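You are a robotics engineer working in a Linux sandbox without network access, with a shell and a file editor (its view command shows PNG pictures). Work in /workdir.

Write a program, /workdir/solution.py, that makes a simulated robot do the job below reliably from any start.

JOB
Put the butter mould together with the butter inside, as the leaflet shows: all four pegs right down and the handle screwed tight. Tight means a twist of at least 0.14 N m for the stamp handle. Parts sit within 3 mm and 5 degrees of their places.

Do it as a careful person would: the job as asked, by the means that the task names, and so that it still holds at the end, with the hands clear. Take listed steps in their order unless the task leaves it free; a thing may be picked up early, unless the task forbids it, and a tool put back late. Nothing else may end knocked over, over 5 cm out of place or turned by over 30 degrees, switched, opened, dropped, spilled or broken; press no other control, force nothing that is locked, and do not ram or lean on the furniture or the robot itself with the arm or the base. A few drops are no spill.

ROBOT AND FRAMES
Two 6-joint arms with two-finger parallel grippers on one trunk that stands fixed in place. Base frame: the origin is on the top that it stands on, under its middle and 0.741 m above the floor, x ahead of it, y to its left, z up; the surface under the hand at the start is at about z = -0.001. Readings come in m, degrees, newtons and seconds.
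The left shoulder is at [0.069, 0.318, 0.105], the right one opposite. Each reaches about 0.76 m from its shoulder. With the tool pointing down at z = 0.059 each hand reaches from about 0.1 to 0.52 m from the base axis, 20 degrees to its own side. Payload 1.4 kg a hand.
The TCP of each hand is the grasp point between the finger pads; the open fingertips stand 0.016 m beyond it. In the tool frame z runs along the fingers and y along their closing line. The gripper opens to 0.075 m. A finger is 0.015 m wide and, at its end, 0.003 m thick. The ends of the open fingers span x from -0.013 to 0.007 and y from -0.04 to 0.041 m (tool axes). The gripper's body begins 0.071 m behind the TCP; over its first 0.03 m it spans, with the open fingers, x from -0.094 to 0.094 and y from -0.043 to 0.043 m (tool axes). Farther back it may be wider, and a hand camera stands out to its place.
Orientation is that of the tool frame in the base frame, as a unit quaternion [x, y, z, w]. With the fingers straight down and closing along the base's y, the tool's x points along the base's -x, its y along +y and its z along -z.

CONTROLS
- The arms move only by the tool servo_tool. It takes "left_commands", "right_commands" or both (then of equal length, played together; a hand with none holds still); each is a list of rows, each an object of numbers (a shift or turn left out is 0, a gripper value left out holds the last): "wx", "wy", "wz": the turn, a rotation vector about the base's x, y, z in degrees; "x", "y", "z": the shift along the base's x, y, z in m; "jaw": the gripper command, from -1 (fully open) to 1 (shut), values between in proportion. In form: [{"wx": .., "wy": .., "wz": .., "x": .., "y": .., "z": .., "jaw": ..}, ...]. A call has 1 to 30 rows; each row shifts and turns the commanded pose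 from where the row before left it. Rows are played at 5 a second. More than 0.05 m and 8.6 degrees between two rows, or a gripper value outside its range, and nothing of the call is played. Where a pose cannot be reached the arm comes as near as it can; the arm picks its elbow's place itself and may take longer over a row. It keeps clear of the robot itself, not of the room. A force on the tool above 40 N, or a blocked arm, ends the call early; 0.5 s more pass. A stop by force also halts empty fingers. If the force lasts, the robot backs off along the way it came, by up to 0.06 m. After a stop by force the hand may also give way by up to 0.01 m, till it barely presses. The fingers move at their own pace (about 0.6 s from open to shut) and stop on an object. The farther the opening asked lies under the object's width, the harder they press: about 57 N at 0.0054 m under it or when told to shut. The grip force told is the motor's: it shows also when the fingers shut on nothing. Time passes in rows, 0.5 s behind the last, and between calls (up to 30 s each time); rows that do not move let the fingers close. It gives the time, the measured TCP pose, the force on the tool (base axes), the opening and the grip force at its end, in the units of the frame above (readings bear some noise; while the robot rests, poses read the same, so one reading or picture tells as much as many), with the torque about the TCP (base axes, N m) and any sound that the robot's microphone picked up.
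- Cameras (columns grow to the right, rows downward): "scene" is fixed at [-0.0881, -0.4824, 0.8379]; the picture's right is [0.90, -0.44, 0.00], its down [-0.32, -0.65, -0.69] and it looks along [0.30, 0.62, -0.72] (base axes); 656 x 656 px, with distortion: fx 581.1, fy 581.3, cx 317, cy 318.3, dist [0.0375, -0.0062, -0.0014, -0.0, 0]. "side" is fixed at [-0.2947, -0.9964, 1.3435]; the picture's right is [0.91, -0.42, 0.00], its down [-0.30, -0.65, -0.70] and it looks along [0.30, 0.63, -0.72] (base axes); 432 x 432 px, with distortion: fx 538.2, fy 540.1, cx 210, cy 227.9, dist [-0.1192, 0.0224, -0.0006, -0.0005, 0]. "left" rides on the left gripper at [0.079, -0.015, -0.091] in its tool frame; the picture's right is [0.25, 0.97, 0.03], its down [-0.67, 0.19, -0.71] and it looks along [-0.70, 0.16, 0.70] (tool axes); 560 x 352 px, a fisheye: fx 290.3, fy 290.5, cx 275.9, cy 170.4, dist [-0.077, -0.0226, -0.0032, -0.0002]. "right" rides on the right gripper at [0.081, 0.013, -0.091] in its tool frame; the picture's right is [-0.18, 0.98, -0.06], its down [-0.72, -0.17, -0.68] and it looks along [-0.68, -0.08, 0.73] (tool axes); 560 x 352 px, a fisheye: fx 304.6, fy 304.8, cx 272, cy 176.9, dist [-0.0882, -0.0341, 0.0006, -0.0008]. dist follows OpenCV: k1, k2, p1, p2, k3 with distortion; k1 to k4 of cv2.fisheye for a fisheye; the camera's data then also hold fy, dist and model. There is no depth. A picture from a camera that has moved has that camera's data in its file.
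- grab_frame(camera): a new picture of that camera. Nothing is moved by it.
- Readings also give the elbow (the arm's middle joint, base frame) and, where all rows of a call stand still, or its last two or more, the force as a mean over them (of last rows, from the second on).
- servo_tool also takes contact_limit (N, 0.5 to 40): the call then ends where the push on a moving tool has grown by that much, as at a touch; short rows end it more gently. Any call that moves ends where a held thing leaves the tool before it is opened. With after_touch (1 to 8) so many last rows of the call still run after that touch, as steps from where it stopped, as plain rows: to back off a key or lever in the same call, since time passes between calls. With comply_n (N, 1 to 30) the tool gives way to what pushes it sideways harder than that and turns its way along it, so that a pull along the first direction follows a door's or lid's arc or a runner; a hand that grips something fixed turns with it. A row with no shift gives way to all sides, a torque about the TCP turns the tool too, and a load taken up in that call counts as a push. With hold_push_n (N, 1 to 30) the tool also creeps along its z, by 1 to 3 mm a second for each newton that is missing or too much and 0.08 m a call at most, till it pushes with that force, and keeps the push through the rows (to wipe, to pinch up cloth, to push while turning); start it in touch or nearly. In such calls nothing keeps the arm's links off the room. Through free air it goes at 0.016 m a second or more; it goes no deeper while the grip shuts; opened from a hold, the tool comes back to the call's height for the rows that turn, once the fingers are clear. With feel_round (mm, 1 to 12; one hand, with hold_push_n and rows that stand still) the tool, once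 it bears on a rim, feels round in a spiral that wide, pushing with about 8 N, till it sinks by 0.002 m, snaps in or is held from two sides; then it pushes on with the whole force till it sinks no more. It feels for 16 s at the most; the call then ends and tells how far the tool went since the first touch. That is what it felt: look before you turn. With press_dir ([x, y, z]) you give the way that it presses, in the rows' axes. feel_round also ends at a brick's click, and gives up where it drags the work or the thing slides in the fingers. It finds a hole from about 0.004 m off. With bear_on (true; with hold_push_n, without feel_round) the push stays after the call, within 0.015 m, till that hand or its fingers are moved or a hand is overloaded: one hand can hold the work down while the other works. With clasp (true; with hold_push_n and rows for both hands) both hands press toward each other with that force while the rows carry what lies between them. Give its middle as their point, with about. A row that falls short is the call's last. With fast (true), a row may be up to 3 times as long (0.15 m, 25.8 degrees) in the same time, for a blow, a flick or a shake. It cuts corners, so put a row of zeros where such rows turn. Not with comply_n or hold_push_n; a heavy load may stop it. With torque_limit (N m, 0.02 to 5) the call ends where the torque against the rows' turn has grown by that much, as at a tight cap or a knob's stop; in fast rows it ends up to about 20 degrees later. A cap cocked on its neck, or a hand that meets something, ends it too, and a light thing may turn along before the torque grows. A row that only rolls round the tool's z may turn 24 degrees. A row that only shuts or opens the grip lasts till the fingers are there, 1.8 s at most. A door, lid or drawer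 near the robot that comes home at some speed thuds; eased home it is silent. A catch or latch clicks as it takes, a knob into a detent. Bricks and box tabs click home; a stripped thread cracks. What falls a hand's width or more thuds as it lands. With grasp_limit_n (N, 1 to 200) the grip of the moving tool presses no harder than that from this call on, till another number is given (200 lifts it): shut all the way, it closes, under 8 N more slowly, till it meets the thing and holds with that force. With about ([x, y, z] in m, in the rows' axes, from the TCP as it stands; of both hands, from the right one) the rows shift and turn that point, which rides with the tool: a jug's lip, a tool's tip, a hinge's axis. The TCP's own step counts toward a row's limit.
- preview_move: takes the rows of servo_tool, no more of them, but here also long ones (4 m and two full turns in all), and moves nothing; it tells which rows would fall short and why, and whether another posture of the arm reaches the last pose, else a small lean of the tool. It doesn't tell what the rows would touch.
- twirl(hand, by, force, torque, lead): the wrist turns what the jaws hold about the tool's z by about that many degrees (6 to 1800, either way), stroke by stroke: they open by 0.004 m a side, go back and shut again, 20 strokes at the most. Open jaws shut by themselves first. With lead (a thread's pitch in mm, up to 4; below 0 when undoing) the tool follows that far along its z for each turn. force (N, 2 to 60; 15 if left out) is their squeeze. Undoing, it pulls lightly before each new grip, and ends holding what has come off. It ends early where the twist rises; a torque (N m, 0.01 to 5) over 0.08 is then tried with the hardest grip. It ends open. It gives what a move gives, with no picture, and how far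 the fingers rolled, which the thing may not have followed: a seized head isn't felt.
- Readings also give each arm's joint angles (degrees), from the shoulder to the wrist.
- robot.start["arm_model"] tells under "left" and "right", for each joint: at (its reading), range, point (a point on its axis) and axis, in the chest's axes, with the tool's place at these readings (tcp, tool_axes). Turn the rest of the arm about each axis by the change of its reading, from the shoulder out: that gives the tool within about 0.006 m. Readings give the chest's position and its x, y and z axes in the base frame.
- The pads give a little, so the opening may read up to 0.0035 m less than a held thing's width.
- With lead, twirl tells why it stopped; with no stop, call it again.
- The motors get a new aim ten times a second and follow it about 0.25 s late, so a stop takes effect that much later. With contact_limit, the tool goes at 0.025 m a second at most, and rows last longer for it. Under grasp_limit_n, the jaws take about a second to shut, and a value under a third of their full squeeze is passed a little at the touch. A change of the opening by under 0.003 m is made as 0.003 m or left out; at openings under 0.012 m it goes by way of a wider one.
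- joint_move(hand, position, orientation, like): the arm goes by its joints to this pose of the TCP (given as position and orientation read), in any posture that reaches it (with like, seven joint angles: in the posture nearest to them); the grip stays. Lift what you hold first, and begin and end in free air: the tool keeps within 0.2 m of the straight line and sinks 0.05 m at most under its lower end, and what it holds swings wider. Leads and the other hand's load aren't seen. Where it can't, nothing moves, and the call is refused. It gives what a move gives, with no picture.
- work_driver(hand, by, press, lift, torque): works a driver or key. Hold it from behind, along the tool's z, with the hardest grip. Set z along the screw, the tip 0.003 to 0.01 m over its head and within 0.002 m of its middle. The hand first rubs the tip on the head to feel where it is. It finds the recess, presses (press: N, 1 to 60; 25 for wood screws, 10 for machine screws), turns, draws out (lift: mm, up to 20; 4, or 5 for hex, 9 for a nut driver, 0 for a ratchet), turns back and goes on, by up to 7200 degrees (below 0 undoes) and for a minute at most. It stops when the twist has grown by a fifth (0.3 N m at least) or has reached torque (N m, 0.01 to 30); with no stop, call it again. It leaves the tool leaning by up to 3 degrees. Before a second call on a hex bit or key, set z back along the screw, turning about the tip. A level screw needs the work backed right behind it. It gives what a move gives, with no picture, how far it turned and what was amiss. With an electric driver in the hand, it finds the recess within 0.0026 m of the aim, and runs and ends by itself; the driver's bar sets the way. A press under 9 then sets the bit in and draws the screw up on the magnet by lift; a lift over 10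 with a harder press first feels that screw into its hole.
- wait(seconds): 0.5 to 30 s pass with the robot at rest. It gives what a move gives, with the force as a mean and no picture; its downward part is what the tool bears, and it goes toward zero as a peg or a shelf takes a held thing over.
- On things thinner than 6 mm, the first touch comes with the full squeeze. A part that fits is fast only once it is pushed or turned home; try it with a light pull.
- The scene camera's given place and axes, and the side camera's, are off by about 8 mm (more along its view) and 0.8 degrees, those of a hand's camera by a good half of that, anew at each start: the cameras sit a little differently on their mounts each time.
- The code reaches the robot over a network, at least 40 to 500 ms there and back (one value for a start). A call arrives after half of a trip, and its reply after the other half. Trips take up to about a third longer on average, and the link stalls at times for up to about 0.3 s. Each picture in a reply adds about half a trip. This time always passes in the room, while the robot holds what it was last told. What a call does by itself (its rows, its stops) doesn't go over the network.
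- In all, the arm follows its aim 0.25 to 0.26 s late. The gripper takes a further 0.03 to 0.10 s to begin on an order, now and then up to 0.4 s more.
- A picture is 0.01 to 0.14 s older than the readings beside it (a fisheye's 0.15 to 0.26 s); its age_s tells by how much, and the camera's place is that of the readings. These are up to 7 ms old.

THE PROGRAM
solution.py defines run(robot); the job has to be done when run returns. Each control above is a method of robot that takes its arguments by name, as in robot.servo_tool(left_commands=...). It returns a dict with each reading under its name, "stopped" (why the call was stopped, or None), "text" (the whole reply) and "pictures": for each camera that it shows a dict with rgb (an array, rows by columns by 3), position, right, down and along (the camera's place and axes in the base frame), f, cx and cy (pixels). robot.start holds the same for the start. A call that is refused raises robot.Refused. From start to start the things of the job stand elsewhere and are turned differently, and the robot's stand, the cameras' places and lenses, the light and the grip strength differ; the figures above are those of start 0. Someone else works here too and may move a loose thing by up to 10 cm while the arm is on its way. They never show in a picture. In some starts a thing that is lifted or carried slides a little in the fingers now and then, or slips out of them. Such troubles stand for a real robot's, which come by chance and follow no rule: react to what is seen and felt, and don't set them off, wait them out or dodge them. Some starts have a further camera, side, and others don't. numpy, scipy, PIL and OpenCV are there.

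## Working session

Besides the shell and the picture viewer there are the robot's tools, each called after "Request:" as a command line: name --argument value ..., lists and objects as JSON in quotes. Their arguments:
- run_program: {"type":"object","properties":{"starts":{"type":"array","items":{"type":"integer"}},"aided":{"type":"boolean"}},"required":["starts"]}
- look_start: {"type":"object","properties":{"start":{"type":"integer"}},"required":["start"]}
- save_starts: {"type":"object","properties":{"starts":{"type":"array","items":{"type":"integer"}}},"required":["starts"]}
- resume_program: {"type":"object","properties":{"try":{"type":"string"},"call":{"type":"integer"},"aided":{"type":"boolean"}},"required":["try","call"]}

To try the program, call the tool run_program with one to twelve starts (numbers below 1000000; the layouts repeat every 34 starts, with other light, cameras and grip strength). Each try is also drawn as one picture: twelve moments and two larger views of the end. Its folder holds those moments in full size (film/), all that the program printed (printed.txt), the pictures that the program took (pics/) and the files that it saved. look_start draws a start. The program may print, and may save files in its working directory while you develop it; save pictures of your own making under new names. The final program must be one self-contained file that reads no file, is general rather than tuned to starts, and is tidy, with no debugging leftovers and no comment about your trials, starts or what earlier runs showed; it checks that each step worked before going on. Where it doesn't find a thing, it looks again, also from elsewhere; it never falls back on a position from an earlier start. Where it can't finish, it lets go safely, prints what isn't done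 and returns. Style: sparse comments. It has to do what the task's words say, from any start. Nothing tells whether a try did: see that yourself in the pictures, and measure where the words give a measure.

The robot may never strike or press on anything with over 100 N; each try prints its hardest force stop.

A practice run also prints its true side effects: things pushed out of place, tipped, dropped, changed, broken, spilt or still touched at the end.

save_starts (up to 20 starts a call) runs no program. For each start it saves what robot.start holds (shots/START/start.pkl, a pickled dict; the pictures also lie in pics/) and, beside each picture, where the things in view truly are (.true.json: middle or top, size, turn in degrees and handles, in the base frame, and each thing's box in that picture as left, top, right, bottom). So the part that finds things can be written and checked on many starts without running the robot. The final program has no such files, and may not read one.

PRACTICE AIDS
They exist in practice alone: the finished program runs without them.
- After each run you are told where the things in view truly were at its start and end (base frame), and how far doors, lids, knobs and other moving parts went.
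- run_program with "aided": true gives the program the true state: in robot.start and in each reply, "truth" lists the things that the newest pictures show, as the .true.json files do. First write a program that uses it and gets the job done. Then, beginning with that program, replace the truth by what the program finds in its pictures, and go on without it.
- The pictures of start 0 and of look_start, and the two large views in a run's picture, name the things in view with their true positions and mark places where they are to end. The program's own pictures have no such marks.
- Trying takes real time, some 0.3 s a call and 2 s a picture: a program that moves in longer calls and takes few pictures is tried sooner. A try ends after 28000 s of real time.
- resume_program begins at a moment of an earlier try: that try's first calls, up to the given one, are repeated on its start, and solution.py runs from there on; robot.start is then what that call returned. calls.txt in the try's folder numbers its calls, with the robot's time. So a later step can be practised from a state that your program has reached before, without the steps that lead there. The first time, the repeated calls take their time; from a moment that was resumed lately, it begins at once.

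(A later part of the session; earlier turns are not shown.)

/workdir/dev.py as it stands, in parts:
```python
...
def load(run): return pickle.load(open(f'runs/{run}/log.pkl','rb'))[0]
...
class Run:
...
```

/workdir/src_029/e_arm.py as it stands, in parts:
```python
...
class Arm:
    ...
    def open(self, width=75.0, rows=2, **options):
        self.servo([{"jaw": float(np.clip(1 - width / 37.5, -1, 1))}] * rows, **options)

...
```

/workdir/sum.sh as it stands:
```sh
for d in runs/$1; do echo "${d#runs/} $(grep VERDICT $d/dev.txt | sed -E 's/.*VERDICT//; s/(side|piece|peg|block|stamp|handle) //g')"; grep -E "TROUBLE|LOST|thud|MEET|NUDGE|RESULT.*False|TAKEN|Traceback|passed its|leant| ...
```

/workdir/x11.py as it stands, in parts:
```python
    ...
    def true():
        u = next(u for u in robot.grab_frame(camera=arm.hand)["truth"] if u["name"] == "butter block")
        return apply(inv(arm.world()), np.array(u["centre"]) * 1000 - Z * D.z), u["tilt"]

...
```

```bash
cd /workdir && grep -n "class Run" -A28 dev.py | cut -c1-220; cat > t72.py <<'E'
from dev import *
r=Run(sys.argv[1])
last={}
for i,p in enumerate(r.pics):
    T=p.get('truth') or []
    row=[(u['name'][:6],tuple(np.round(np.array(u['centre'])*1000).astype(int).tolist()),round(u.get('yaw',0))) for u in T if u['name'] in('long side','end piece','slotted holder')]
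    if i<int(sys.argv[2]): print(i,p['camera'],row)
E
python3 t72.py 030_start311 31
```

```text
124:class Run:
125-    def __init__(s,name):
126-        s.dir=glob.glob(f'/workdir/runs/{name}')[0];s.__dict__.update(pickle.load(open(s.dir+'/log.pkl','rb')))
127-    def pic(s,i):
128-        d=s.pics[i];return Picture(dict(d,rgb=cv2.imdecode(d['rgb'],1)))
129-    def nodes(s,k,after=True):
130-        m=s.matches[k];tool=Node(None,inv(m['mount']));w=Node(Node(tool,m['slack'] if after else pose()),inv(m['tool']));ns=[]
131-        for kind,p,T0,T1,tr,sp,su,ct in m['things']: ns.append(named(kind,None,T1 if after else T0,SHAPES[kind],traced=tr))
132-        for n,t in zip(ns,m['things']): n.parent=w if t[1]==-1 else tool if t[1]==-2 else ns[t[1]]
133-        return s.pic(m['pic']),ns+(gripper(tool,m['width']) if m['width'] is not None else [])
134-def log(*a): pass
135-def error(*a): return ""
136-for f in sorted(glob.glob('/workdir/src/[i-y]_*.py')): exec(open(f).read())
137-def replay_views(r,s,n=10):
138-    sc=Lookout(Fake(shot(s)));views=[]
139-    for i in range(n):
140-        d=dict(r.pics[i],rgb=cv2.imdecode(r.pics[i]['rgb'],1))
141-        for a,(read,way,w,q) in zip(sc.arms,d['arms']): a.read,a.way,a.width=read,way,w;a.motors=a.angles(read)
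142-        views.append(View(d,sc.arms,next((a for a in sc.arms if a.hand==d['camera']),None)))
143-    return sc,views
144-def sub(f,a,b):
145-    f=glob.glob(f'/workdir/src/{f}_*.py')[0];s=open(f).read();assert s.count(a)==1,(f,a,s.count(a));open(f,'w').write(s.replace(a,b))
146-class FakeView:
147-    def __init__(s,r,k):
148-        m=r.matches[k];s.picture=r.pic(m['pic']);s.arm=Arm.__new__(Arm);s.arm.mount=m['mount'];s.slack=pose();s.T=m['tool'];s.width=m['width'];s.paints=None;s.postures=[]
149-        s.arm.world=lambda:s.slack@s.T
150-    def mount(s): return s.arm.mount
151-    def unslacked(s): return s.T
152-    def eye(s): return s.slack@s.T@s.arm.mount
0 left [('long s', (358, 42, 37), 102), ('long s', (433, 65, 37), 101), ('end pi', (279, 35, 37), 101), ('end pi', (330, 45, 37), 101), ('slotte', (356, 50, 6), -79)]
1 right [('long s', (358, 42, 37), 102), ('long s', (433, 65, 37), 101), ('end pi', (279, 35, 37), 101), ('end pi', (330, 45, 37), 101), ('slotte', (356, 50, 6), -79)]
2 left [('long s', (358, 42, 37), 102), ('long s', (433, 65, 37), 101), ('end pi', (279, 35, 37), 101), ('end pi', (330, 45, 37), 101), ('slotte', (356, 50, 6), -79)]
3 left [('long s', (358, 42, 37), 102), ('long s', (433, 65, 37), 101), ('end pi', (279, 35, 37), 101), ('end pi', (330, 45, 37), 101), ('slotte', (356, 50, 6), -79)]
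4 left [('long s', (358, 42, 37), 102), ('long s', (433, 65, 37), 101), ('end pi', (279, 35, 37), 101), ('end pi', (330, 45, 37), 101)]
5 left [('long s', (358, 42, 37), 102), ('long s', (433, 65, 37), 101), ('end pi', (279, 35, 37), 101), ('end pi', (330, 45, 37), 101)]
6 right [('long s', (358, 42, 37), 102), ('long s', (433, 65, 37), 101), ('end pi', (279, 35, 37), 101), ('end pi', (330, 45, 37), 101), ('slotte', (356, 50, 6), -79)]
7 right [('long s', (358, 42, 37), 102), ('long s', (433, 65, 37), 101), ('end pi', (279, 35, 37), 101), ('end pi', (330, 45, 37), 101)]
8 right [('long s', (358, 42, 37), 102), ('long s', (433, 65, 37), 101), ('end pi', (279, 35, 37), 101), ('end pi', (330, 45, 37), 101)]
9 right [('long s', (358, 42, 37), 102), ('long s', (433, 65, 37), 101), ('end pi', (279, 35, 37), 101), ('end pi', (330, 45, 37), 101)]
10 scene [('long s', (358, 42, 37), 102), ('long s', (433, 65, 37), 101), ('end pi', (279, 35, 37), 101), ('end pi', (330, 45, 37), 101)]
11 side [('long s', (358, 42, 37), 102), ('long s', (433, 65, 37), 101), ('end pi', (279, 35, 37), 101), ('end pi', (330, 45, 37), 101)]
12 right [('long s', (358, 42, 37), 102), ('long s', (433, 65, 37), 101), ('end pi', (279, 35, 37), 101), ('end pi', (330, 45, 37), 101), ('slotte', (356, 50, 6), -79)]
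13 right [('long s', (358, 42, 37), 102), ('long s', (433, 65, 37), 101), ('end pi', (279, 35, 37), 101), ('end pi', (330, 45, 37), 101), ('slotte', (356, 50, 6), -79)]
14 right [('long s', (358, 42, 37), 102), ('long s', (433, 65, 37), 101), ('end pi', (279, 35, 37), 101), ('end pi', (330, 45, 37), 101), ('slotte', (356, 50, 6), -79)]
15 right [('long s', (358, 42, 37), 102), ('long s', (433, 65, 37), 101), ('end pi', (279, 35, 37), 101), ('end pi', (330, 45, 37), 101), ('slotte', (356, 50, 6), -79)]
16 right [('long s', (358, 42, 37), 102), ('long s', (433, 65, 37), 101), ('end pi', (279, 35, 37), 101), ('end pi', (330, 45, 37), 101), ('slotte', (356, 50, 6), -79)]
17 right [('long s', (358, 42, 37), 102), ('long s', (433, 65, 37), 101), ('end pi', (279, 35, 37), 101), ('end pi', (330, 45, 37), 101), ('slotte', (356, 50, 6), -79)]
18 right [('long s', (358, 42, 37), 102), ('long s', (433, 65, 37), 101), ('end pi', (279, 35, 37), 101), ('end pi', (330, 45, 37), 101), ('slotte', (356, 50, 6), -79)]
19 right [('long s', (358, 42, 37), 102), ('long s', (433, 65, 37), 101), ('end pi', (279, 35, 37), 101), ('end pi', (330, 45, 37), 101), ('slotte', (356, 50, 6), -79)]
20 right [('long s', (358, 42, 37), 102), ('long s', (433, 65, 37), 101), ('end pi', (279, 35, 37), 101), ('end pi', (330, 45, 37), 101), ('slotte', (356, 50, 6), -79)]
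21 left [('long s', (358, 42, 37), 102), ('long s', (433, 65, 37), 101), ('end pi', (279, 35, 37), 101), ('end pi', (330, 45, 37), 101), ('slotte', (356, 50, 6), -79)]
22 left [('long s', (358, 42, 37), 102), ('long s', (433, 65, 37), 101), ('end pi', (279, 35, 37), 101), ('end pi', (330, 45, 37), 101), ('slotte', (356, 50, 6), -79)]
23 left [('long s', (358, 42, 37), 102), ('long s', (433, 65, 37), 101), ('end pi', (279, 35, 37), 101), ('end pi', (330, 45, 37), 101), ('slotte', (356, 50, 6), -79)]
24 left [('long s', (358, 42, 37), 102), ('long s', (433, 65, 37), 101), ('end pi', (279, 35, 37), 101), ('end pi', (330, 45, 37), 101), ('slotte', (356, 50, 6), -79)]
25 left [('long s', (358, 42, 37), 102), ('long s', (433, 65, 37), 101), ('end pi', (279, 35, 37), 101), ('end pi', (330, 45, 37), 101), ('slotte', (356, 50, 6), -79)]
26 left [('long s', (358, 42, 37), 102), ('long s', (433, 65, 37), 101), ('end pi', (270, 35, 39), 101), ('end pi', (330, 45, 37), 101), ('slotte', (356, 50, 6), -79)]
27 left [('long s', (358, 42, 37), 102), ('long s', (433, 65, 37), 101), ('end pi', (247, 31, 15), 101), ('end pi', (330, 45, 37), 101), ('slotte', (356, 50, 6), -79)]
28 left [('long s', (358, 42, 37), 102), ('long s', (433, 65, 37), 101), ('end pi', (247, 31, 15), 101), ('end pi', (330, 45, 37), 101), ('slotte', (356, 50, 6), -79)]
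29 left [('long s', (358, 42, 37), 102), ('long s', (433, 65, 37), 101), ('end pi', (247, 31, 15), 101), ('end pi', (330, 45, 37), 101), ('slotte', (356, 50, 6), -79)]
30 left [('long s', (358, 42, 37), 102), ('long s', (433, 65, 37), 101), ('end pi', (247, 31, 15), 101), ('end pi', (330, 45, 37), 101), ('slotte', (356, 50, 6), -79)]
```

```bash
cd /workdir && ls shots | sort -n | tr '\n' ' '; ls shots/5 shots/5/pics; cat > t73.py <<'E'
import json,glob,sys,numpy as np
def things(s):
    out={}
    for f in glob.glob(f'shots/{s}/pics/*.true.json'):
        d=json.load(open(f))
        d=d if isinstance(d,list) else d.get('things',d)
        for u in d: out[(u['name'],tuple(np.round(u['centre'],3)))]=u
    return list(out.values())
if __name__=='__main__':
  for s in (sys.argv[1:] or sorted((x.split('/')[1] for x in glob.glob('shots/*')),key=int)):
    T=things(s)
    r=[u for u in T if u['name']=='slotted holder']
    P=[u for u in T if u['name'] in('long side','end piece')]
    if r: c=np.array(r[0]['centre'])*1000;a=np.radians(r[0]['yaw'])
    elif P: c=np.mean([u['centre'] for u in P],0)*1000;a=np.radians(P[0]['yaw'])
    else: print(s,'none');continue
    R=np.array([[np.cos(a),-np.sin(a),0],[np.sin(a),np.cos(a),0],[0,0,1]])
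    L=sorted([(u['name'][0],*((np.array(u['centre'])*1000-c)@R).round().astype(int).tolist()[:2]) for u in P],key=lambda t:t[2])
    odd=len(L)!=4 or any(abs(l[2]-y)>2 or abs(l[1])>2 for l,y in zip(L,(-78,-26,26,78))) or ''.join(l[0] for l in L) not in('eell','llee')
    if odd: print(s,int(s)%34,bool(r),L)
E
python3 t73.py
```

```text
0 1 2 3 4 5 6 7 8 9 10 11 12 13 14 15 16 17 18 19 20 21 22 23 24 25 26 27 28 29 30 31 32 33 34 35 36 37 38 39 40 46 48 63 67 68 69 73 74 101 107 108 135 141 shots/5:
pics
start.pkl

shots/5/pics:
000_left.json
000_left.png
000_left.true.json
000_right.json
000_right.png
000_right.true.json
000_scene.json
000_scene.png
000_scene.true.json
000_side.json
000_side.png
000_side.true.json
5 5 True [('e', 0, -78), ('e', 0, -26), ('l', 8, 0), ('l', 0, 78)]
6 none
39 5 True [('e', 0, -78), ('e', 0, -26), ('l', 8, 0), ('l', 0, 78)]
40 none
73 5 True [('e', 0, -78), ('e', 0, -26), ('l', 8, 0), ('l', 0, 78)]
74 none
107 5 True [('e', 0, -78), ('e', 0, -26), ('l', 8, 0), ('l', 0, 78)]
108 none
141 5 True [('e', 0, -78), ('e', 0, -26), ('l', 8, 0), ('l', 0, 78)]
```

Request:
save_starts --starts '[311,345,379,413,447,481,400,401,402,403,404,405,406,407,408,409,410,411,412,414]'

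```text
start 311: the simulator could not run this start; take another
start 345: the simulator could not run this start; take another
start 379: the simulator could not run this start; take another
start 413: the simulator could not run this start; take another
start 447: the simulator could not run this start; take another
start 481: the simulator could not run this start; take another
start 400: the simulator could not run this start; take another
start 401: the simulator could not run this start; take another
start 402: the simulator could not run this start; take another
start 403: the simulator could not run this start; take another
start 404: the simulator could not run this start; take another
start 405: the simulator could not run this start; take another
start 406: the simulator could not run this start; take another
start 407: the simulator could not run this start; take another
start 408: the simulator could not run this start; take another
start 409: the simulator could not run this start; take another
start 410: the simulator could not run this start; take another
start 411: the simulator could not run this start; take another
start 412: the simulator could not run this start; take another
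start 414: the simulator could not run this start; take another
```

```bash
cd /workdir && sh sum.sh '0*_start5' 70; grep -E "find rack|tune left" runs/024_start5/dev.txt | cut -c1-140; ls shots | wc -l; df -h . | tail -1; cat src/m_job.py
```

```text
014_start5 
[99] LOST long side;[175] Traceback (most recent call last):;Traceback (most recent call last):;
015_start5 
[98] LOST long side;
017_start5  292.9/16, 346.1/15, 211.6/75, 239.0/75, 165.8/0, 199.4/0, 237.8/0, 278.0/0, 349.7/35, 241.9/85, 278.0/85
024_start5  1.5/0, 0.8/0, 1.4/0, 0.3/0, 171.8/0, 130.2/90, 1.1/0, 282.7/0, 349.7/35, 241.9/85, 278.0/85
[116] LOST long side;[176] RESULT long side False 0.85/120 [-6.3 -0.5 0.1 -0.1 -0.3 -0.1] t;[178] RESULT long side False 0.88/73 [-6.5 0.3 -0.2 -0.5 -1.1 -0.1] tr;[180] RESULT long side False 0.87/109 [-7.2 1.1 0.7 0.1 0. -0.3] true ;[228] LOST long side;[235] LOST long side;[250] MEET [-57.3 -31.8 40.3 -66.8 -22.7 -90.4] [-5.2 12.8 32. ] [26. ;[412] LOST peg;[424]  ['stopped in row 10 (right hand): the force on the tool passed ;[426] LOST peg;[438]  ['stopped in row 2 (right hand): the force on the tool passed i;[440] LOST peg;[452]  ['stopped in row 3 (right hand): the force on the tool pass
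[68 223s p21 m59] tune left [0.1] [ 224.3 -232.9   -0. ] [-0.1  0.4  0.3  2.2  1.1  0.4]
[71 234s p22 m60] tune left [0.3 0.1] [ 222.9 -230.1   -0. ] [ 0.1  0.3  0.3  3.1  0.4 -1. ]
[73 239s p23 m61] tune left [0.7 0.3 0.4] [ 222.3 -230.8   -0. ] [ 0.   0.4  0.   3.   0.3 -1.1]
[76 248s p24 m62] tune left [0.9 0.8 0.6 1. ] [ 223.8 -229.9   -0. ] [-0.1  0.3  0.3  2.8  0.3 -0.9]
[78 253s p25 m63] tune left [2.1 0.5 0.5 1.4 1.4] [ 221.2 -230.7   -0. ] [-0.1  0.3  0.4  2.7  0.1 -1.4]
[80 258s p26 m64] tune left [2.1 0.6 0.6 1.3 1.6 0.7] [ 220.5 -230.9   -0. ] [-0.1  0.5  0.2  2.7  0.1 -1.2]
[83 268s p27 m65] tune left [2.1 0.6 0.6 1.4 1.6 0.8 1.1] [ 220.  -230.6   -0. ] [-0.2  0.4  0.1  2.8  0.1 -1.2]
[85 272s p28 m66] tune left [2.1 0.5 0.8 1.5 1.7 0.8 1.  1. ] [ 220.3 -230.5   -0. ] [-0.2  0.2 -0.   3.1  0.1 -1.2]
[85 272s p28 m106] find rack True 0.69+0.76 [365.6  41.9  11.3] None err [-9.6  8.1 -0.3]
[87 293s p29 m109] find rack False 0.55+0.63 [365.6  41.9  11.3] None err [-9.6  8.1 -0.3]
[89 297s p30 m112] find rack False 0.51+0.63 [365.6  41.9  11.3] None err [-9.6  8.1 -0.3]
[94 315s p31 m115] find rack False 0.00+0.00 [365.6  41.9  11.3] None err [-9.6  8.1 -0.3]
[96 319s p32 m115] find rack False 0.00+0.00 [365.6  41.9  11.3] None err [-9.6  8.1 -0.3]
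[100 332s p33 m118] find rack True 0.43+0.79 [351.7  51.1  11.3] right err [ 4.3 -1.1 -0.3]
[104 344s p34 m121] find rack True 0.59+0.71 [353.7  49.1  11.3] left err [ 2.3  0.9 -0.3]
54
/dev/vda        252G   11G   71G  14% /


# ---------------------------------------------------------------- the job

PARTS = 2 * PLATES + 4 * ("peg",) + ("butter", "stamp", "handle")
PITCH, THREAD = 1.75, 2160  # the stud takes six turns
PECKS = 7  # tries at a rim with one grasp
STRIDE = 6  # degrees between the poses of a stroke
TIGHT = 0.25  # N m beyond the running torque


class Job(Planner):
    def __init__(self, robot):
        super().__init__(robot)
        self.seats, self.tight, self.nudged = [], False, False

    def pick(self, arm, part, grasp):
        """Grips a part. Tells whether it did, which it does not where the part has moved."""
        width = HANDLING[part.kind].width(grasp)

        def tool(up=0.0):
            return lifted(part.world() @ grasp, up)

        def stays(wide, limit):
            before = part.centre()
            match = self.look(arm, part.root(), wide)
            log("part %.2f/%d" % (match.support(part), match.nodes[part].count), error(part))  #DEV
            if match.support(part) < 0.3:
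                part.rest(None, part.world())
                raise Lost(part)
            return norm(part.centre() - before) < limit

        def room(opening, *heights):
            return self.clearance(arm, arm.reach(np.array([tool(up) for up in heights])), opening, [part]).min()

        def roomiest():
            return max(np.minimum(width + np.array([26, 18, 12, 8]), 75), key=lambda w: min(room(w, 4, 15, above), (w - width) / 2))

        self.make_way(arm)
        part.origin = part.world()
        above = ((apply(part.world(), part.shape.points) - tool()[:3, 3]) @ upward(tool())).max() + 28
        if room(arm.width, above, above + 20) < 12:
            arm.open(roomiest())
        self.travel(arm, arm.reach(tool(above + 20)))
        if not stays(True, 15):
            return False
        arm.line(tool(above))
        if not stays(False, 6):
            return False
        goal, opening = tool(), roomiest()
        arm.open(opening)
        if arm.line(goal):
            arm.settle(goal, (1.2, 0.7, 1.2, 1, 1.5, 1), PAD, goal[:3, :3], 5)
        miss = offset(arm.world(), goal)
        if norm(miss) > 9 or part.kind == "butter" and abs(miss[3::2]).max() > 2.5 + self.daring / 2:
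            self.withdraw(arm)
            raise Lost(part.root())
        if part.kind == "butter":
            arm.grip_softly(min(width, HANDLING["butter"].size))
        else:
            arm.grip()
        log("gripped %.1f" % arm.width, arm.reply[arm.hand + "_grasp_force"], offset(arm.world(), goal))  #DEV
        if not 0.72 * width - 1 < arm.width < width + 4.5:
            arm.open(max(opening, arm.width + 8))
            self.withdraw(arm)
            raise Lost(part.root())
        spread = IN_HAND * (0.6 if part.kind == "peg" else 1)
        part.rest(arm, twist(offset(arm.world(), goal) * (1, 0, 1, 0, 1, 0)) @ inv(grasp), spread)
        arm.held, arm.load = part, HANDLING[part.kind].weight
        return True

    @staticmethod
    def withdraw(arm):
        arm.line(lifted(arm.world(), 42), 5)
        arm.open()

    def fetch(self, seat):
        """Takes up a seat's part, by a grasp that brings it there or to a stopover."""
        part, place, seated = seat.part, seat, seat.entered()
        cost, grasp, arm = self.direct(part, part.world(), seat)
        if cost > 16 and part.root().kind == "peg holder" and from_feet(part.centre()) < 125 and not self.nudged:
            return self.nudge(part.root(), part)
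        if cost > 10 or seated:
            choices = {a: self.grasps(a, part, part.world()) for a in self.tuned}
            other = (np.inf, None, None, None) if seated else self.stopover(part, choices, seat)
            if other[0] < 1.5 * cost - (6 if seat.fall else 14):
                cost, grasp, arm, place = other
            elif seated or not np.isfinite(cost):
                options = [(c, g, a, seat if seated else None) for a in choices for g, c in zip(*choices[a])]
                cost, grasp, arm, place = min(options, key=first, default=other)
        if not np.isfinite(cost):
            self.daring += 4
            raise Trouble(f"no hand can take the {seat.kind}")
        log("PLAN", part.kind, arm.hand, "tilt %.0f cost %.1f" % (np.arctan2(-grasp[2, 0], -grasp[2, 2]) / RAD, cost), "direct" if place is seat else place and place.T[:3, 3])  #DEV
        if self.pick(arm, part, grasp):
            seat.via, seat.blocked = place, []
            if not seated:
                arm.line(pose(Z * (HANDLING[part.kind].draw + 15)) @ arm.world(), 4, False)

    def nudge(self, tray, part):
        """Slides a tray by a little, since a part in it stands too close to the robot for the hands."""
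        def room(shift):
            corners = apply(tray.T, tray.shape.outposts) + shift
            free = np.minimum(self.distance(corners, self.family(tray), table=False), STAND.distance(corners))
            return from_feet(part.centre() + shift) + 5 * min(free.min() - 4, 0)

        shift = max(ring(36, 0), key=room)
        place = Seat(tray.kind, None, pose(shift) @ tray.T, part=tray)
        options = [(c, g, a) for a in self.tuned for g, c in zip(*self.grasps(a, tray, tray.T))]
        _, grasp, arm = min(options, key=first, default=(0, None, None))
        log("NUDGE", shift, _, arm and arm.hand)  #DEV
        self.nudged = not arm or self.pick(arm, tray, grasp)
        if arm and arm.held:
            arm.line(pose(shift + 2 * Z) @ arm.world(), 4, False)
            self.release(arm, place, 62)

    def hand_over(self, giver, seat):
        """A part that cannot be set upright is held out to the other hand, or else laid down as it hangs."""
        part, taker = giver.held, self.other(giver)
        posture, grasp = self.meeting(giver, seat)
        if grasp is None:
            self.abandon(giver)
        log("MEET", posture, inv(giver.held.T)[:3, 3], grasp[:3, 3])  #DEV
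        self.park(taker)
        self.travel(giver, posture)
        giver.relax()
        self.look(giver, None)
        hold = giver, part.T, part.spread
        part.rest(None, part.world())
        for _ in range(4):
            with contextlib.suppress(Trouble):
                if self.pick(taker, part, grasp):
                    break
        else:
            part.rest(*hold)
            self.park(taker)
            self.abandon(giver)
        seat.via, seat.blocked = seat, []
        giver.let_go()
        giver.open()
        giver.line(giver.world() @ pose(-Z * 45))
        self.park(giver)

    def feel_board(self, arm, seat):
        """Sets the held part down on the board for a moment, since the pictures tell its height too roughly."""
        for _ in range(2):
            arm.step(arm.dip(seat.part.T[:3, 3], max(seat.miss()[2] + 3.5, 1)))
        arm.relax()
        self.look(arm, seat.root)
        lowest = apply(seat.part.world(), seat.part.shape.points)[:, 2].min() - seat.T[2, 3]
        seat.bias[2] = np.clip(lowest, -1.5, 3.5) + 1
        log("felt", lowest.round(1), seat.miss(), error(seat.part, seat))  #DEV

    def approach(self, arm, seat):
        """Brings the held part up to its seat. Tells whether it did, which it does not where the seat has moved."""
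        def before(aside):
            return seat.tool(seat.way * (seat.rim + 7) + aside * seat.outward)

        hover = before(12)
        top = max([apply(t.world(), t.shape.points)[:, 2].max() for t in self.family(seat.root)], default=0)
        self.make_way(arm)
        self.travel(arm, arm.reach(pose(Z * max(top + 20 - apply(hover, arm.cargo())[:, 2].min(), 20)) @ hover))
        self.look(arm, seat.root, True)
        if norm(offset(hover, before(12))[:3]) > 5:
            return False
        arm.line(pose(3 * (1 - seat.way[2]) * Z) @ before(3))
        return True

    def enter(self, arm, seat):
        """Brings the held part a little way into its seat. Tells whether it is in."""
        part, way = seat.part, seat.way
        if way[2]:
            self.look(arm, seat.root)
        else:
            self.feel_board(arm, seat)
        dips, drift = part.kind not in PLATES, np.zeros(3)
        for _ in range(PECKS):
            trial = seat.likeliest()
            for last in (False, True):
                tip, start = part.T[:3, 3], seat.tool(way * (seat.rim + 3) + trial)
                if dips:
                    start = arm.place(arm.solve(seat.tool(way * (seat.rim - 0.5) + trial - drift)) + arm.dip(tip, -3.5))
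                arm.settle(start, np.multiply(seat.aim, 1 if last else 2), tip, seat.frame()[:3, :3], 8 if last else 3)
                if not last:
                    self.look(arm, seat.root)
                log("settled", seat.miss(), trial if last else error(part, seat))  #DEV
            for _ in range(2):
                if dips:
                    arm.step(arm.dip(tip, seat.out() - seat.rim + (10 if seat.fall else 6)))
                else:
                    arm.push(seat.tool(way * (seat.rim - 6) + trial), 12, 1 if way[2] else 4)
                if seat.entered() or seat.out() > seat.rim - 1:
                    break
            strayed = seat.aside() - trial
            drift = (drift + 0.5 * strayed * (abs(strayed) > 0.5)).clip(-1.5, 1.5)
            self.look(arm, seat.root)
            log("pecked", seat.miss(), strayed, arm.reply[arm.hand + "_force"], error(part, seat))  #DEV
            snagged = seat.snagged()
            if seat.entered() and not snagged:
                return True
            seat.blocked = [] if snagged else seat.blocked + [trial + strayed, seat.aside()]
            seat.back_out(13 if snagged else 5)
            if snagged:
                return False
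        raise Trouble(f"the {part.kind} does not go into its place")

    def put(self, arm, seat):
        """Takes the held part to its seat and lets go."""
        part, way = seat.part, seat.way
        opening = max(HANDLING[part.kind].size, arm.width) + 9
        if not (seat.base and seat.entered()):
            if not self.approach(arm, seat) or seat.base and not self.enter(arm, seat):
                return
        if seat.fall:
            heights = np.arange(22, seat.fall + 6, 2)
            room = self.clearance(arm, arm.solve(np.array([seat.tool(Z * h) for h in heights])), opening)
            part.rest(arm, part.T, IN_HAND * (0.08, 0.08, 0.08, 0.08, 1, 0.08))  # the walls hide too much of it
            ahead = 1.2 * np.sign(seat.sight()[0])  # it lands a little nearer than it looks
            if not self.hover(arm, seat, X * ahead + Z * heights[np.minimum(room, 3).argmax()]):
                part.rest(arm, part.T, 2 * IN_HAND)
                return seat.back_out(13)
        elif way[2]:
            for pull in (0, 2, 4, 6):
                if pull:
                    arm.line(seat.tool(seat.outward * pull + Z * (seat.out() + 2)), 3, False)
                arm.push(seat.tool(seat.outward * pull - seat.beyond * way), 9, 1 + (pull > 0))
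                log("pushed", seat.miss())  #DEV
                if seat.out() < 2.5 or not seat.outward.any():
                    break
        else:
            seat.bias[1] += seat.aside()[1] - seat.aside()[1].clip(-0.6, 0.6)  # or it would drag a side along
            arm.push(seat.tool(-0.2 * Z - seat.beyond * way, 0.8 * np.cross(Z, way)), 8, 4)
            log("pushed", seat.miss())  #DEV
        self.release(arm, seat, opening)

    def hover(self, arm, seat, shift):
        """Centres the held part over its seat. Tells whether it hangs free."""
        arm.line(seat.tool(shift), 3, False)
        for _ in range(4):
            self.look(arm, seat.root, not seat.fall)
            log("hover", seat.miss(), error(seat.part, seat))  #DEV
            if seat.snagged():
                return False
            before = arm.q
            arm.settle(seat.tool(shift), seat.aim, apply(seat.part.T, 15 * Z), seat.frame()[:3, :3], 5)
            if abs(arm.q - before).max() < 0.5:
                break
        log("hovered", seat.miss())  #DEV
        return True

    def release(self, arm, seat, opening):
        part, way = seat.part, seat.way
        sinks = seat.fall or way[2] and seat.entered() and part.kind != "peg"
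        arm.relax()
        out = 0 if sinks else seat.out()
        felt = pose((seat.aside() + seat.bias) * (1, 1, 0) + way * out * (out > 1.5)) @ seat.T
        arm.let_go()
        part.rest(seat.base, pose(way * out * (out > 5)) @ seat.T, seat.spread)
        part.T = felt
        arm.open(opening)
        self.withdraw(arm)
        if seat.base:
            self.inspect(seat, arm)

    def inspect(self, seat, arm=None):
        """Notes whether the part is seen to sit right. If not, it gets a second and a third look from elsewhere."""
        part, spread = seat.part, np.maximum(seat.spread, (1.5, 1.5, 1.5, 1.5, 1.5, 0))
        supports = []
        for again in (not arm, True, True):
            if again:
                arm = self.face(part.centre(), 200) or arm or self.tuned[0]
            match = self.look(arm, self.board, True, {part: spread})
            if part.kind in PLATES or seat.out() > 3:
                self.refit(match, part, seat.drifts() if part.kind in PLATES else [seat.T], spread, 0.72, 0.12)
            supports.append(match.support(part))
            seen = np.mean(supports) > (0.62 if seat.fall else 0.56)
            seat.filled = seen and (abs(seat.miss()) < seat.allowed).all()
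            log("RESULT", part.kind, seat.filled, "%.2f/%d" % (match.support(part), match.nodes[part].count), seat.miss(), error(part, seat))  #DEV
            if seat.filled:
                return
        if not seen:
            part.rest(None, part.world())
            self.seek(part)

    def deliver(self, arm, seat):
        """Takes the held part to where it is bound, or to a place on the table if its grasp does not serve."""
        def turned(place):
            return self.carry(arm, part, *hold, place)[2]

        part, hold = arm.held, (inv(arm.held.T)[None], np.zeros(1))
        if seat.via and turned(seat.via) is None or len(seat.blocked) >= 2 * PECKS and part.kind != "peg":
            seat.via = self.stopover(part, {arm: hold}, seat)[3]
        if seat.via:
            part.rest(arm, part.T @ inv(turned(seat.via)), part.spread)
            self.put(arm, seat.via)
        else:
            self.hand_over(arm, seat)

    def fill(self, seat):
        """Takes the next step toward filling a seat. Tells whether it is filled."""
        arm = next((a for a in self.arms if a.held), None)
        checkpoint(self, "held" if arm else seat.kind)  #DEV
        if seat.kind == "end piece":
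            seat.rim = FITS[seat.kind][0] + max(side.miss()[:3] @ seat.way for side in self.seats[:2])
        if not arm:
            if not seat.filled:
                self.fetch(seat)
        elif seat.entered():
            self.put(arm, seat)
        elif arm.blind > 1:
            self.abandon(arm)
        else:
            self.deliver(arm, seat)
        return seat.filled

    def insist(self, step, seat):
        """Repeats a step until it has worked, finding again what gets lost on the way."""
        lost, troubles = None, []
        for _ in range(20):
            try:
                if lost and lost is seat.part and norm(seat.miss()[:2]) < 25:
                    lost.rest(seat.base, seat.T, seat.spread)
                    self.inspect(seat)
                elif lost:
                    if isinstance(seat.part.parent, Arm) and seat.entered():
                        seat.back_out(13)
                    self.seek(lost)
                lost = None
                if step(seat):
                    return
            except Lost as trouble:
                lost = None if isinstance(trouble.thing.parent, Arm) else trouble.thing
                log("LOST", trouble.thing.kind)  #DEV
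            except Trouble as trouble:
                log("TROUBLE", trouble)  #DEV
                troubles.append(trouble)
                if len(troubles) == 4:
                    raise
        raise Trouble(f"the {seat.kind} does not stay in its place")

    def arc(self, handle, stroke, lead=0.0):
        """Tool poses round the handle's ball, over the middle of the mould."""
        height = handle.world()[2, 3] + 33
        return np.array([pose(apply(self.board.T, Z * (height - lead * k * STRIDE / 360))) @ grasp
                         for k, grasp in enumerate(stroke)])

    def come_to(self, handle):
        """Puts open fingers round the handle. Gives the arm and the grasps through which it can turn."""
        options = []
        for arm, tilt in itertools.product(self.tuned, (0, -4, -8, -14)):
            ahead = self.board.centre() - FOOT[arm.hand]
            grasps = [turn(Z * (heading(ahead) + a)) @ turn(Y * tilt) @ pose(6 * Z, DOWN) for a in range(102, -103, -STRIDE)]
            able = self.strains(arm, handle, self.arc(handle, grasps), [0 * Z, -10 * Z], 48) < 2
            for good, run in itertools.groupby(zip(grasps, able), lambda item: item[1]):
                stroke = [grasp for grasp, _ in run]
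                if good and len(stroke) > 5:
                    options.append((len(stroke) - norm(ahead) / 30 + tilt / 3, arm, stroke))
        if not options:
            raise Trouble("no hand can turn the handle")
        _, arm, stroke = max(options, key=first)
        middle = [stroke[len(stroke) // 2]]
        log("STROKE", arm.hand, len(stroke), round(angle(-Z, stroke[0][:3, 2])))  #DEV
        self.make_way(arm)
        self.travel(arm, arm.reach(pose(Z * 45) @ self.arc(handle, middle)[0]))
        self.look(arm, self.board, True)
        arm.open(48)
        arm.line(self.arc(handle, middle)[0])
        return arm, stroke

    def take_handle(self, arm, handle, grasp, force):
        if self.look(arm, self.board, True).support(handle) < 0.4:
            raise Trouble("the handle is off its stud")
        arm.settle(self.arc(handle, [grasp])[0], (1, 1, 1.5, 1.5, 1.5, 5), tries=4)
        arm.grip(force)
        if abs(arm.width - 32.5) > 4:
            arm.open(48)
            raise Trouble("the handle is not between the fingers")

    def screw(self, seat):
        """Turns the handle down in strokes, the last ones slowly, until it is tight."""
        handle, rolled, running = seat.part, 0, [0.07]
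        handle.spread = (0.5, 0.5, 5, 1, 1, 0)
        arm, stroke = self.come_to(handle)
        span = STRIDE * (len(stroke) - 1)
        for _ in range(2 * THREAD // span):
            now = abs(arm.solve(self.arc(handle, stroke))[:, 5] - arm.q[5]).argmin()
            arm.follow(arm.reach(self.arc(handle, stroke[now::-1])), 35)
            force, pace = (40, 9) if rolled + span > THREAD - 100 or seat.out() < -7.5 else (18, 35)
            self.take_handle(arm, handle, stroke[0], force)
            turning = arm.follow(arm.reach(self.arc(handle, stroke, PITCH)), pace, False, torque_limit=0.12)
            rolled += span
            log("stroke", pace, turning, arm.torque, seat.out().round(1), seat.base.T[:3, 3], error(handle))  #DEV
            if turning and arm.torque < np.median(running) + 0.12:
                running.append(arm.torque)
            elif self.tighten(arm, np.median(running) + TIGHT) and seat.out() < -5:
                arm.relax()
                arm.open(48)
                self.withdraw(arm)
                return True
            arm.open(48)
        raise Trouble("the handle does not get tight")

    @staticmethod
    def tighten(arm, torque):
        """Leads the last joint ever farther while the others keep the hand over the stud. Tells whether it held."""
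        start, urge = arm.world(), np.zeros(6)
        for _ in range(16):
            if arm.torque > torque:
                return True
            rolled = offset(start, arm.world())[5]
            arm.follow([arm.solve(start @ turn(Z * (rolled + 1)))], 6, False, urge)
            urge[5] -= 0.5 * (offset(start, arm.world())[5] < rolled + 0.8 and urge[5] > -3)
            log("tighten", arm.torque, offset(start, arm.world()), urge[5])  #DEV
        return False

    def straighten(self, seat):
        """Tightening leaves the stamp askew. It is lifted by the handle and set down in the middle."""
        stamp, handle = seat.part, self.seats[-1].part
        self.inspect(seat)
        for _ in range(4):
            arm, stroke = self.come_to(handle)
            self.take_handle(arm, handle, stroke[len(stroke) // 2], 40)
            T = inv(arm.world()) @ stamp.world()
            stamp.rest(arm, pose(-Y * T[1, 3]) @ T, 1.5 * IN_HAND)
            arm.held, arm.load = stamp, HANDLING["stamp"].weight
            with contextlib.suppress(Lost):
                self.hover(arm, seat, 3 * Z)
                arm.step(arm.dip(stamp.T[:3, 3], seat.out()))
            self.release(arm, seat, 48)
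            self.inspect(seat)
            if seat.filled and norm(seat.miss()[:2]) < 1.5 and abs(seat.miss()[5]) < 2.8:
                break
        return True

    def review(self, count):
        """How far each part is off its place, by some views of the mould."""
        misses = []
        for _ in range(count):
            arm = self.face(self.board.centre() + Z * 45, 215) or self.tuned[0]
            match = self.look(arm, self.board, True, {s.part: (0.5, 0.5, 2, 1, 1, 0) for s in self.seats[4:8]})
            for seat in self.seats[:4] * (len(self.seats) <= 4):
                self.refit(match, seat.part, seat.drifts(), seat.spread, 0.72, 0.15)
            misses.append([seat.miss() for seat in self.seats])
            log("CREEP", np.array(misses[-1])[:4, 0], *[error(s.part, s)[5:].split("]")[0].split()[:2] for s in self.seats[:4]])  #DEV
        return np.median(misses, 0)

    def close_up(self, _):
        """The frame creeps in its play. Where it stands out, the end piece is pushed home again."""
        count, limit = (3, 1.9) if self.tight else (1, 2.4)
        misses = self.review(count)
        for beyond in (1.5, 1.5, 3, 3):
            proud, k = max((max(misses[[0, 1, k], :3] @ self.seats[k].way), k) for k in range(2, min(len(misses), 4)))
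            if proud < limit:
                break
            end = self.seats[k]
            end.filled, end.beyond, end.bias = False, beyond, 0.6 * Z
            with contextlib.suppress(Trouble):
                self.insist(self.fill, end)
            misses = self.review(count)
        for seat, miss in zip(self.seats[:8], misses):
            seat.filled = norm(miss[:3]) < 3 and norm(miss[3:5]) < 5
        return True

    def assemble(self, *seats):
        """Fills some seats of one kind."""
        for k, seat in enumerate(seats):
            if resumed(self, seat):  #DEV
                continue  #DEV
            if len(self.seats) in (3, 4, 8) and not seat.part:
                self.insist(self.close_up, self.seats[2])
            seat.part, self.daring = seat.part or self.allot(seats[k:]), 0
            self.seats.append(seat)
            self.insist(self.fill, seat)
        return seats

    def work(self):
        """The leaflet's steps in their order."""
        self.survey()
        board = self.board
        sides = self.assemble(*[Seat("long side", board, pose((0, s * 36.7, 20))) for s in SIGNS])
        ends = self.assemble(*[Seat("end piece", board, flat(s * 61, 0, 20, 90), s * X) for s in SIGNS])
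        self.assemble(*[Seat("peg", side.part, pose((s * 75.6, 0, 14))) for s in SIGNS for side in sides])
        self.assemble(Seat("butter", board, pose(Z * 30)))
        stamp, = self.assemble(Seat("stamp", board, pose(Z * 74)))
        handle, = self.assemble(Seat("handle", stamp.part, pose(Z * 26.5)))
        checkpoint(self, "screw")  #DEV
        self.insist(self.screw, handle)
        self.tight = True
        self.insist(self.straighten, stamp)
        self.insist(self.close_up, ends[0])

    def stand_back(self):
        """Sets down what is still held and takes the hands clear."""
        for arm in sorted(self.arms, key=lambda a: not a.held):
            with contextlib.suppress(Trouble, self.robot.Refused):
                if arm.held and not any(seat.part is arm.held and seat.entered() for seat in self.seats):
                    self.set_aside(arm)
            with contextlib.suppress(Trouble, self.robot.Refused):
                self.unhand(arm)
                self.park(arm)

    def unhand(self, arm):
        arm.let_go()
        if arm.width < 70:
            arm.open(arm.width + 9)
            self.withdraw(arm)

    def set_aside(self, arm):
        """Lowers the held part, as it hangs, on to a free spot of the table."""
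        for spot in self.free_spots(arm.held):
            tool = flat(*spot, heading(spot - FOOT[arm.hand]) - arm.q[0]) @ pose(R=arm.world()[:3, :3])
            tool[2, 3] = 1 - apply(tool, arm.cargo())[:, 2].min()
            if np.isfinite(self.strains(arm, arm.held, tool[None], [0 * Z, 20 * Z], arm.width + 9)[0]):
                self.travel(arm, arm.reach(pose(Z * 40) @ tool))
                arm.line(tool)
                return

    def abandon(self, arm):
        part = arm.held
        self.set_aside(arm)
        self.unhand(arm)
        raise Lost(part)

    def undone(self):
        missing = list(PARTS)
        for seat in self.seats:
            if seat.filled:
                missing.remove(seat.kind)
        return [f"{kind} not in its place" for kind in missing] + ["handle not tight"] * (not self.tight)


def run(robot):
    job = Job(robot)
    try:
        job.work()
    except (Trouble, robot.Refused) as trouble:
        print(f"Giving up: {trouble}.")
        log(traceback.format_exc())  #DEV
    job.stand_back()
    print(f"Not done: {', '.join(job.undone())}." if job.undone() else "The mould is together and the handle is tight.")
```

Request:
save_starts --starts '[345,400]'

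```text
shots/345: start.pkl, pics/000_scene.true.json, pics/000_right.true.json, pics/000_left.true.json, pics/000_side.true.json
shots/400: start.pkl, pics/000_scene.true.json, pics/000_right.true.json, pics/000_left.true.json, pics/000_side.true.json
```

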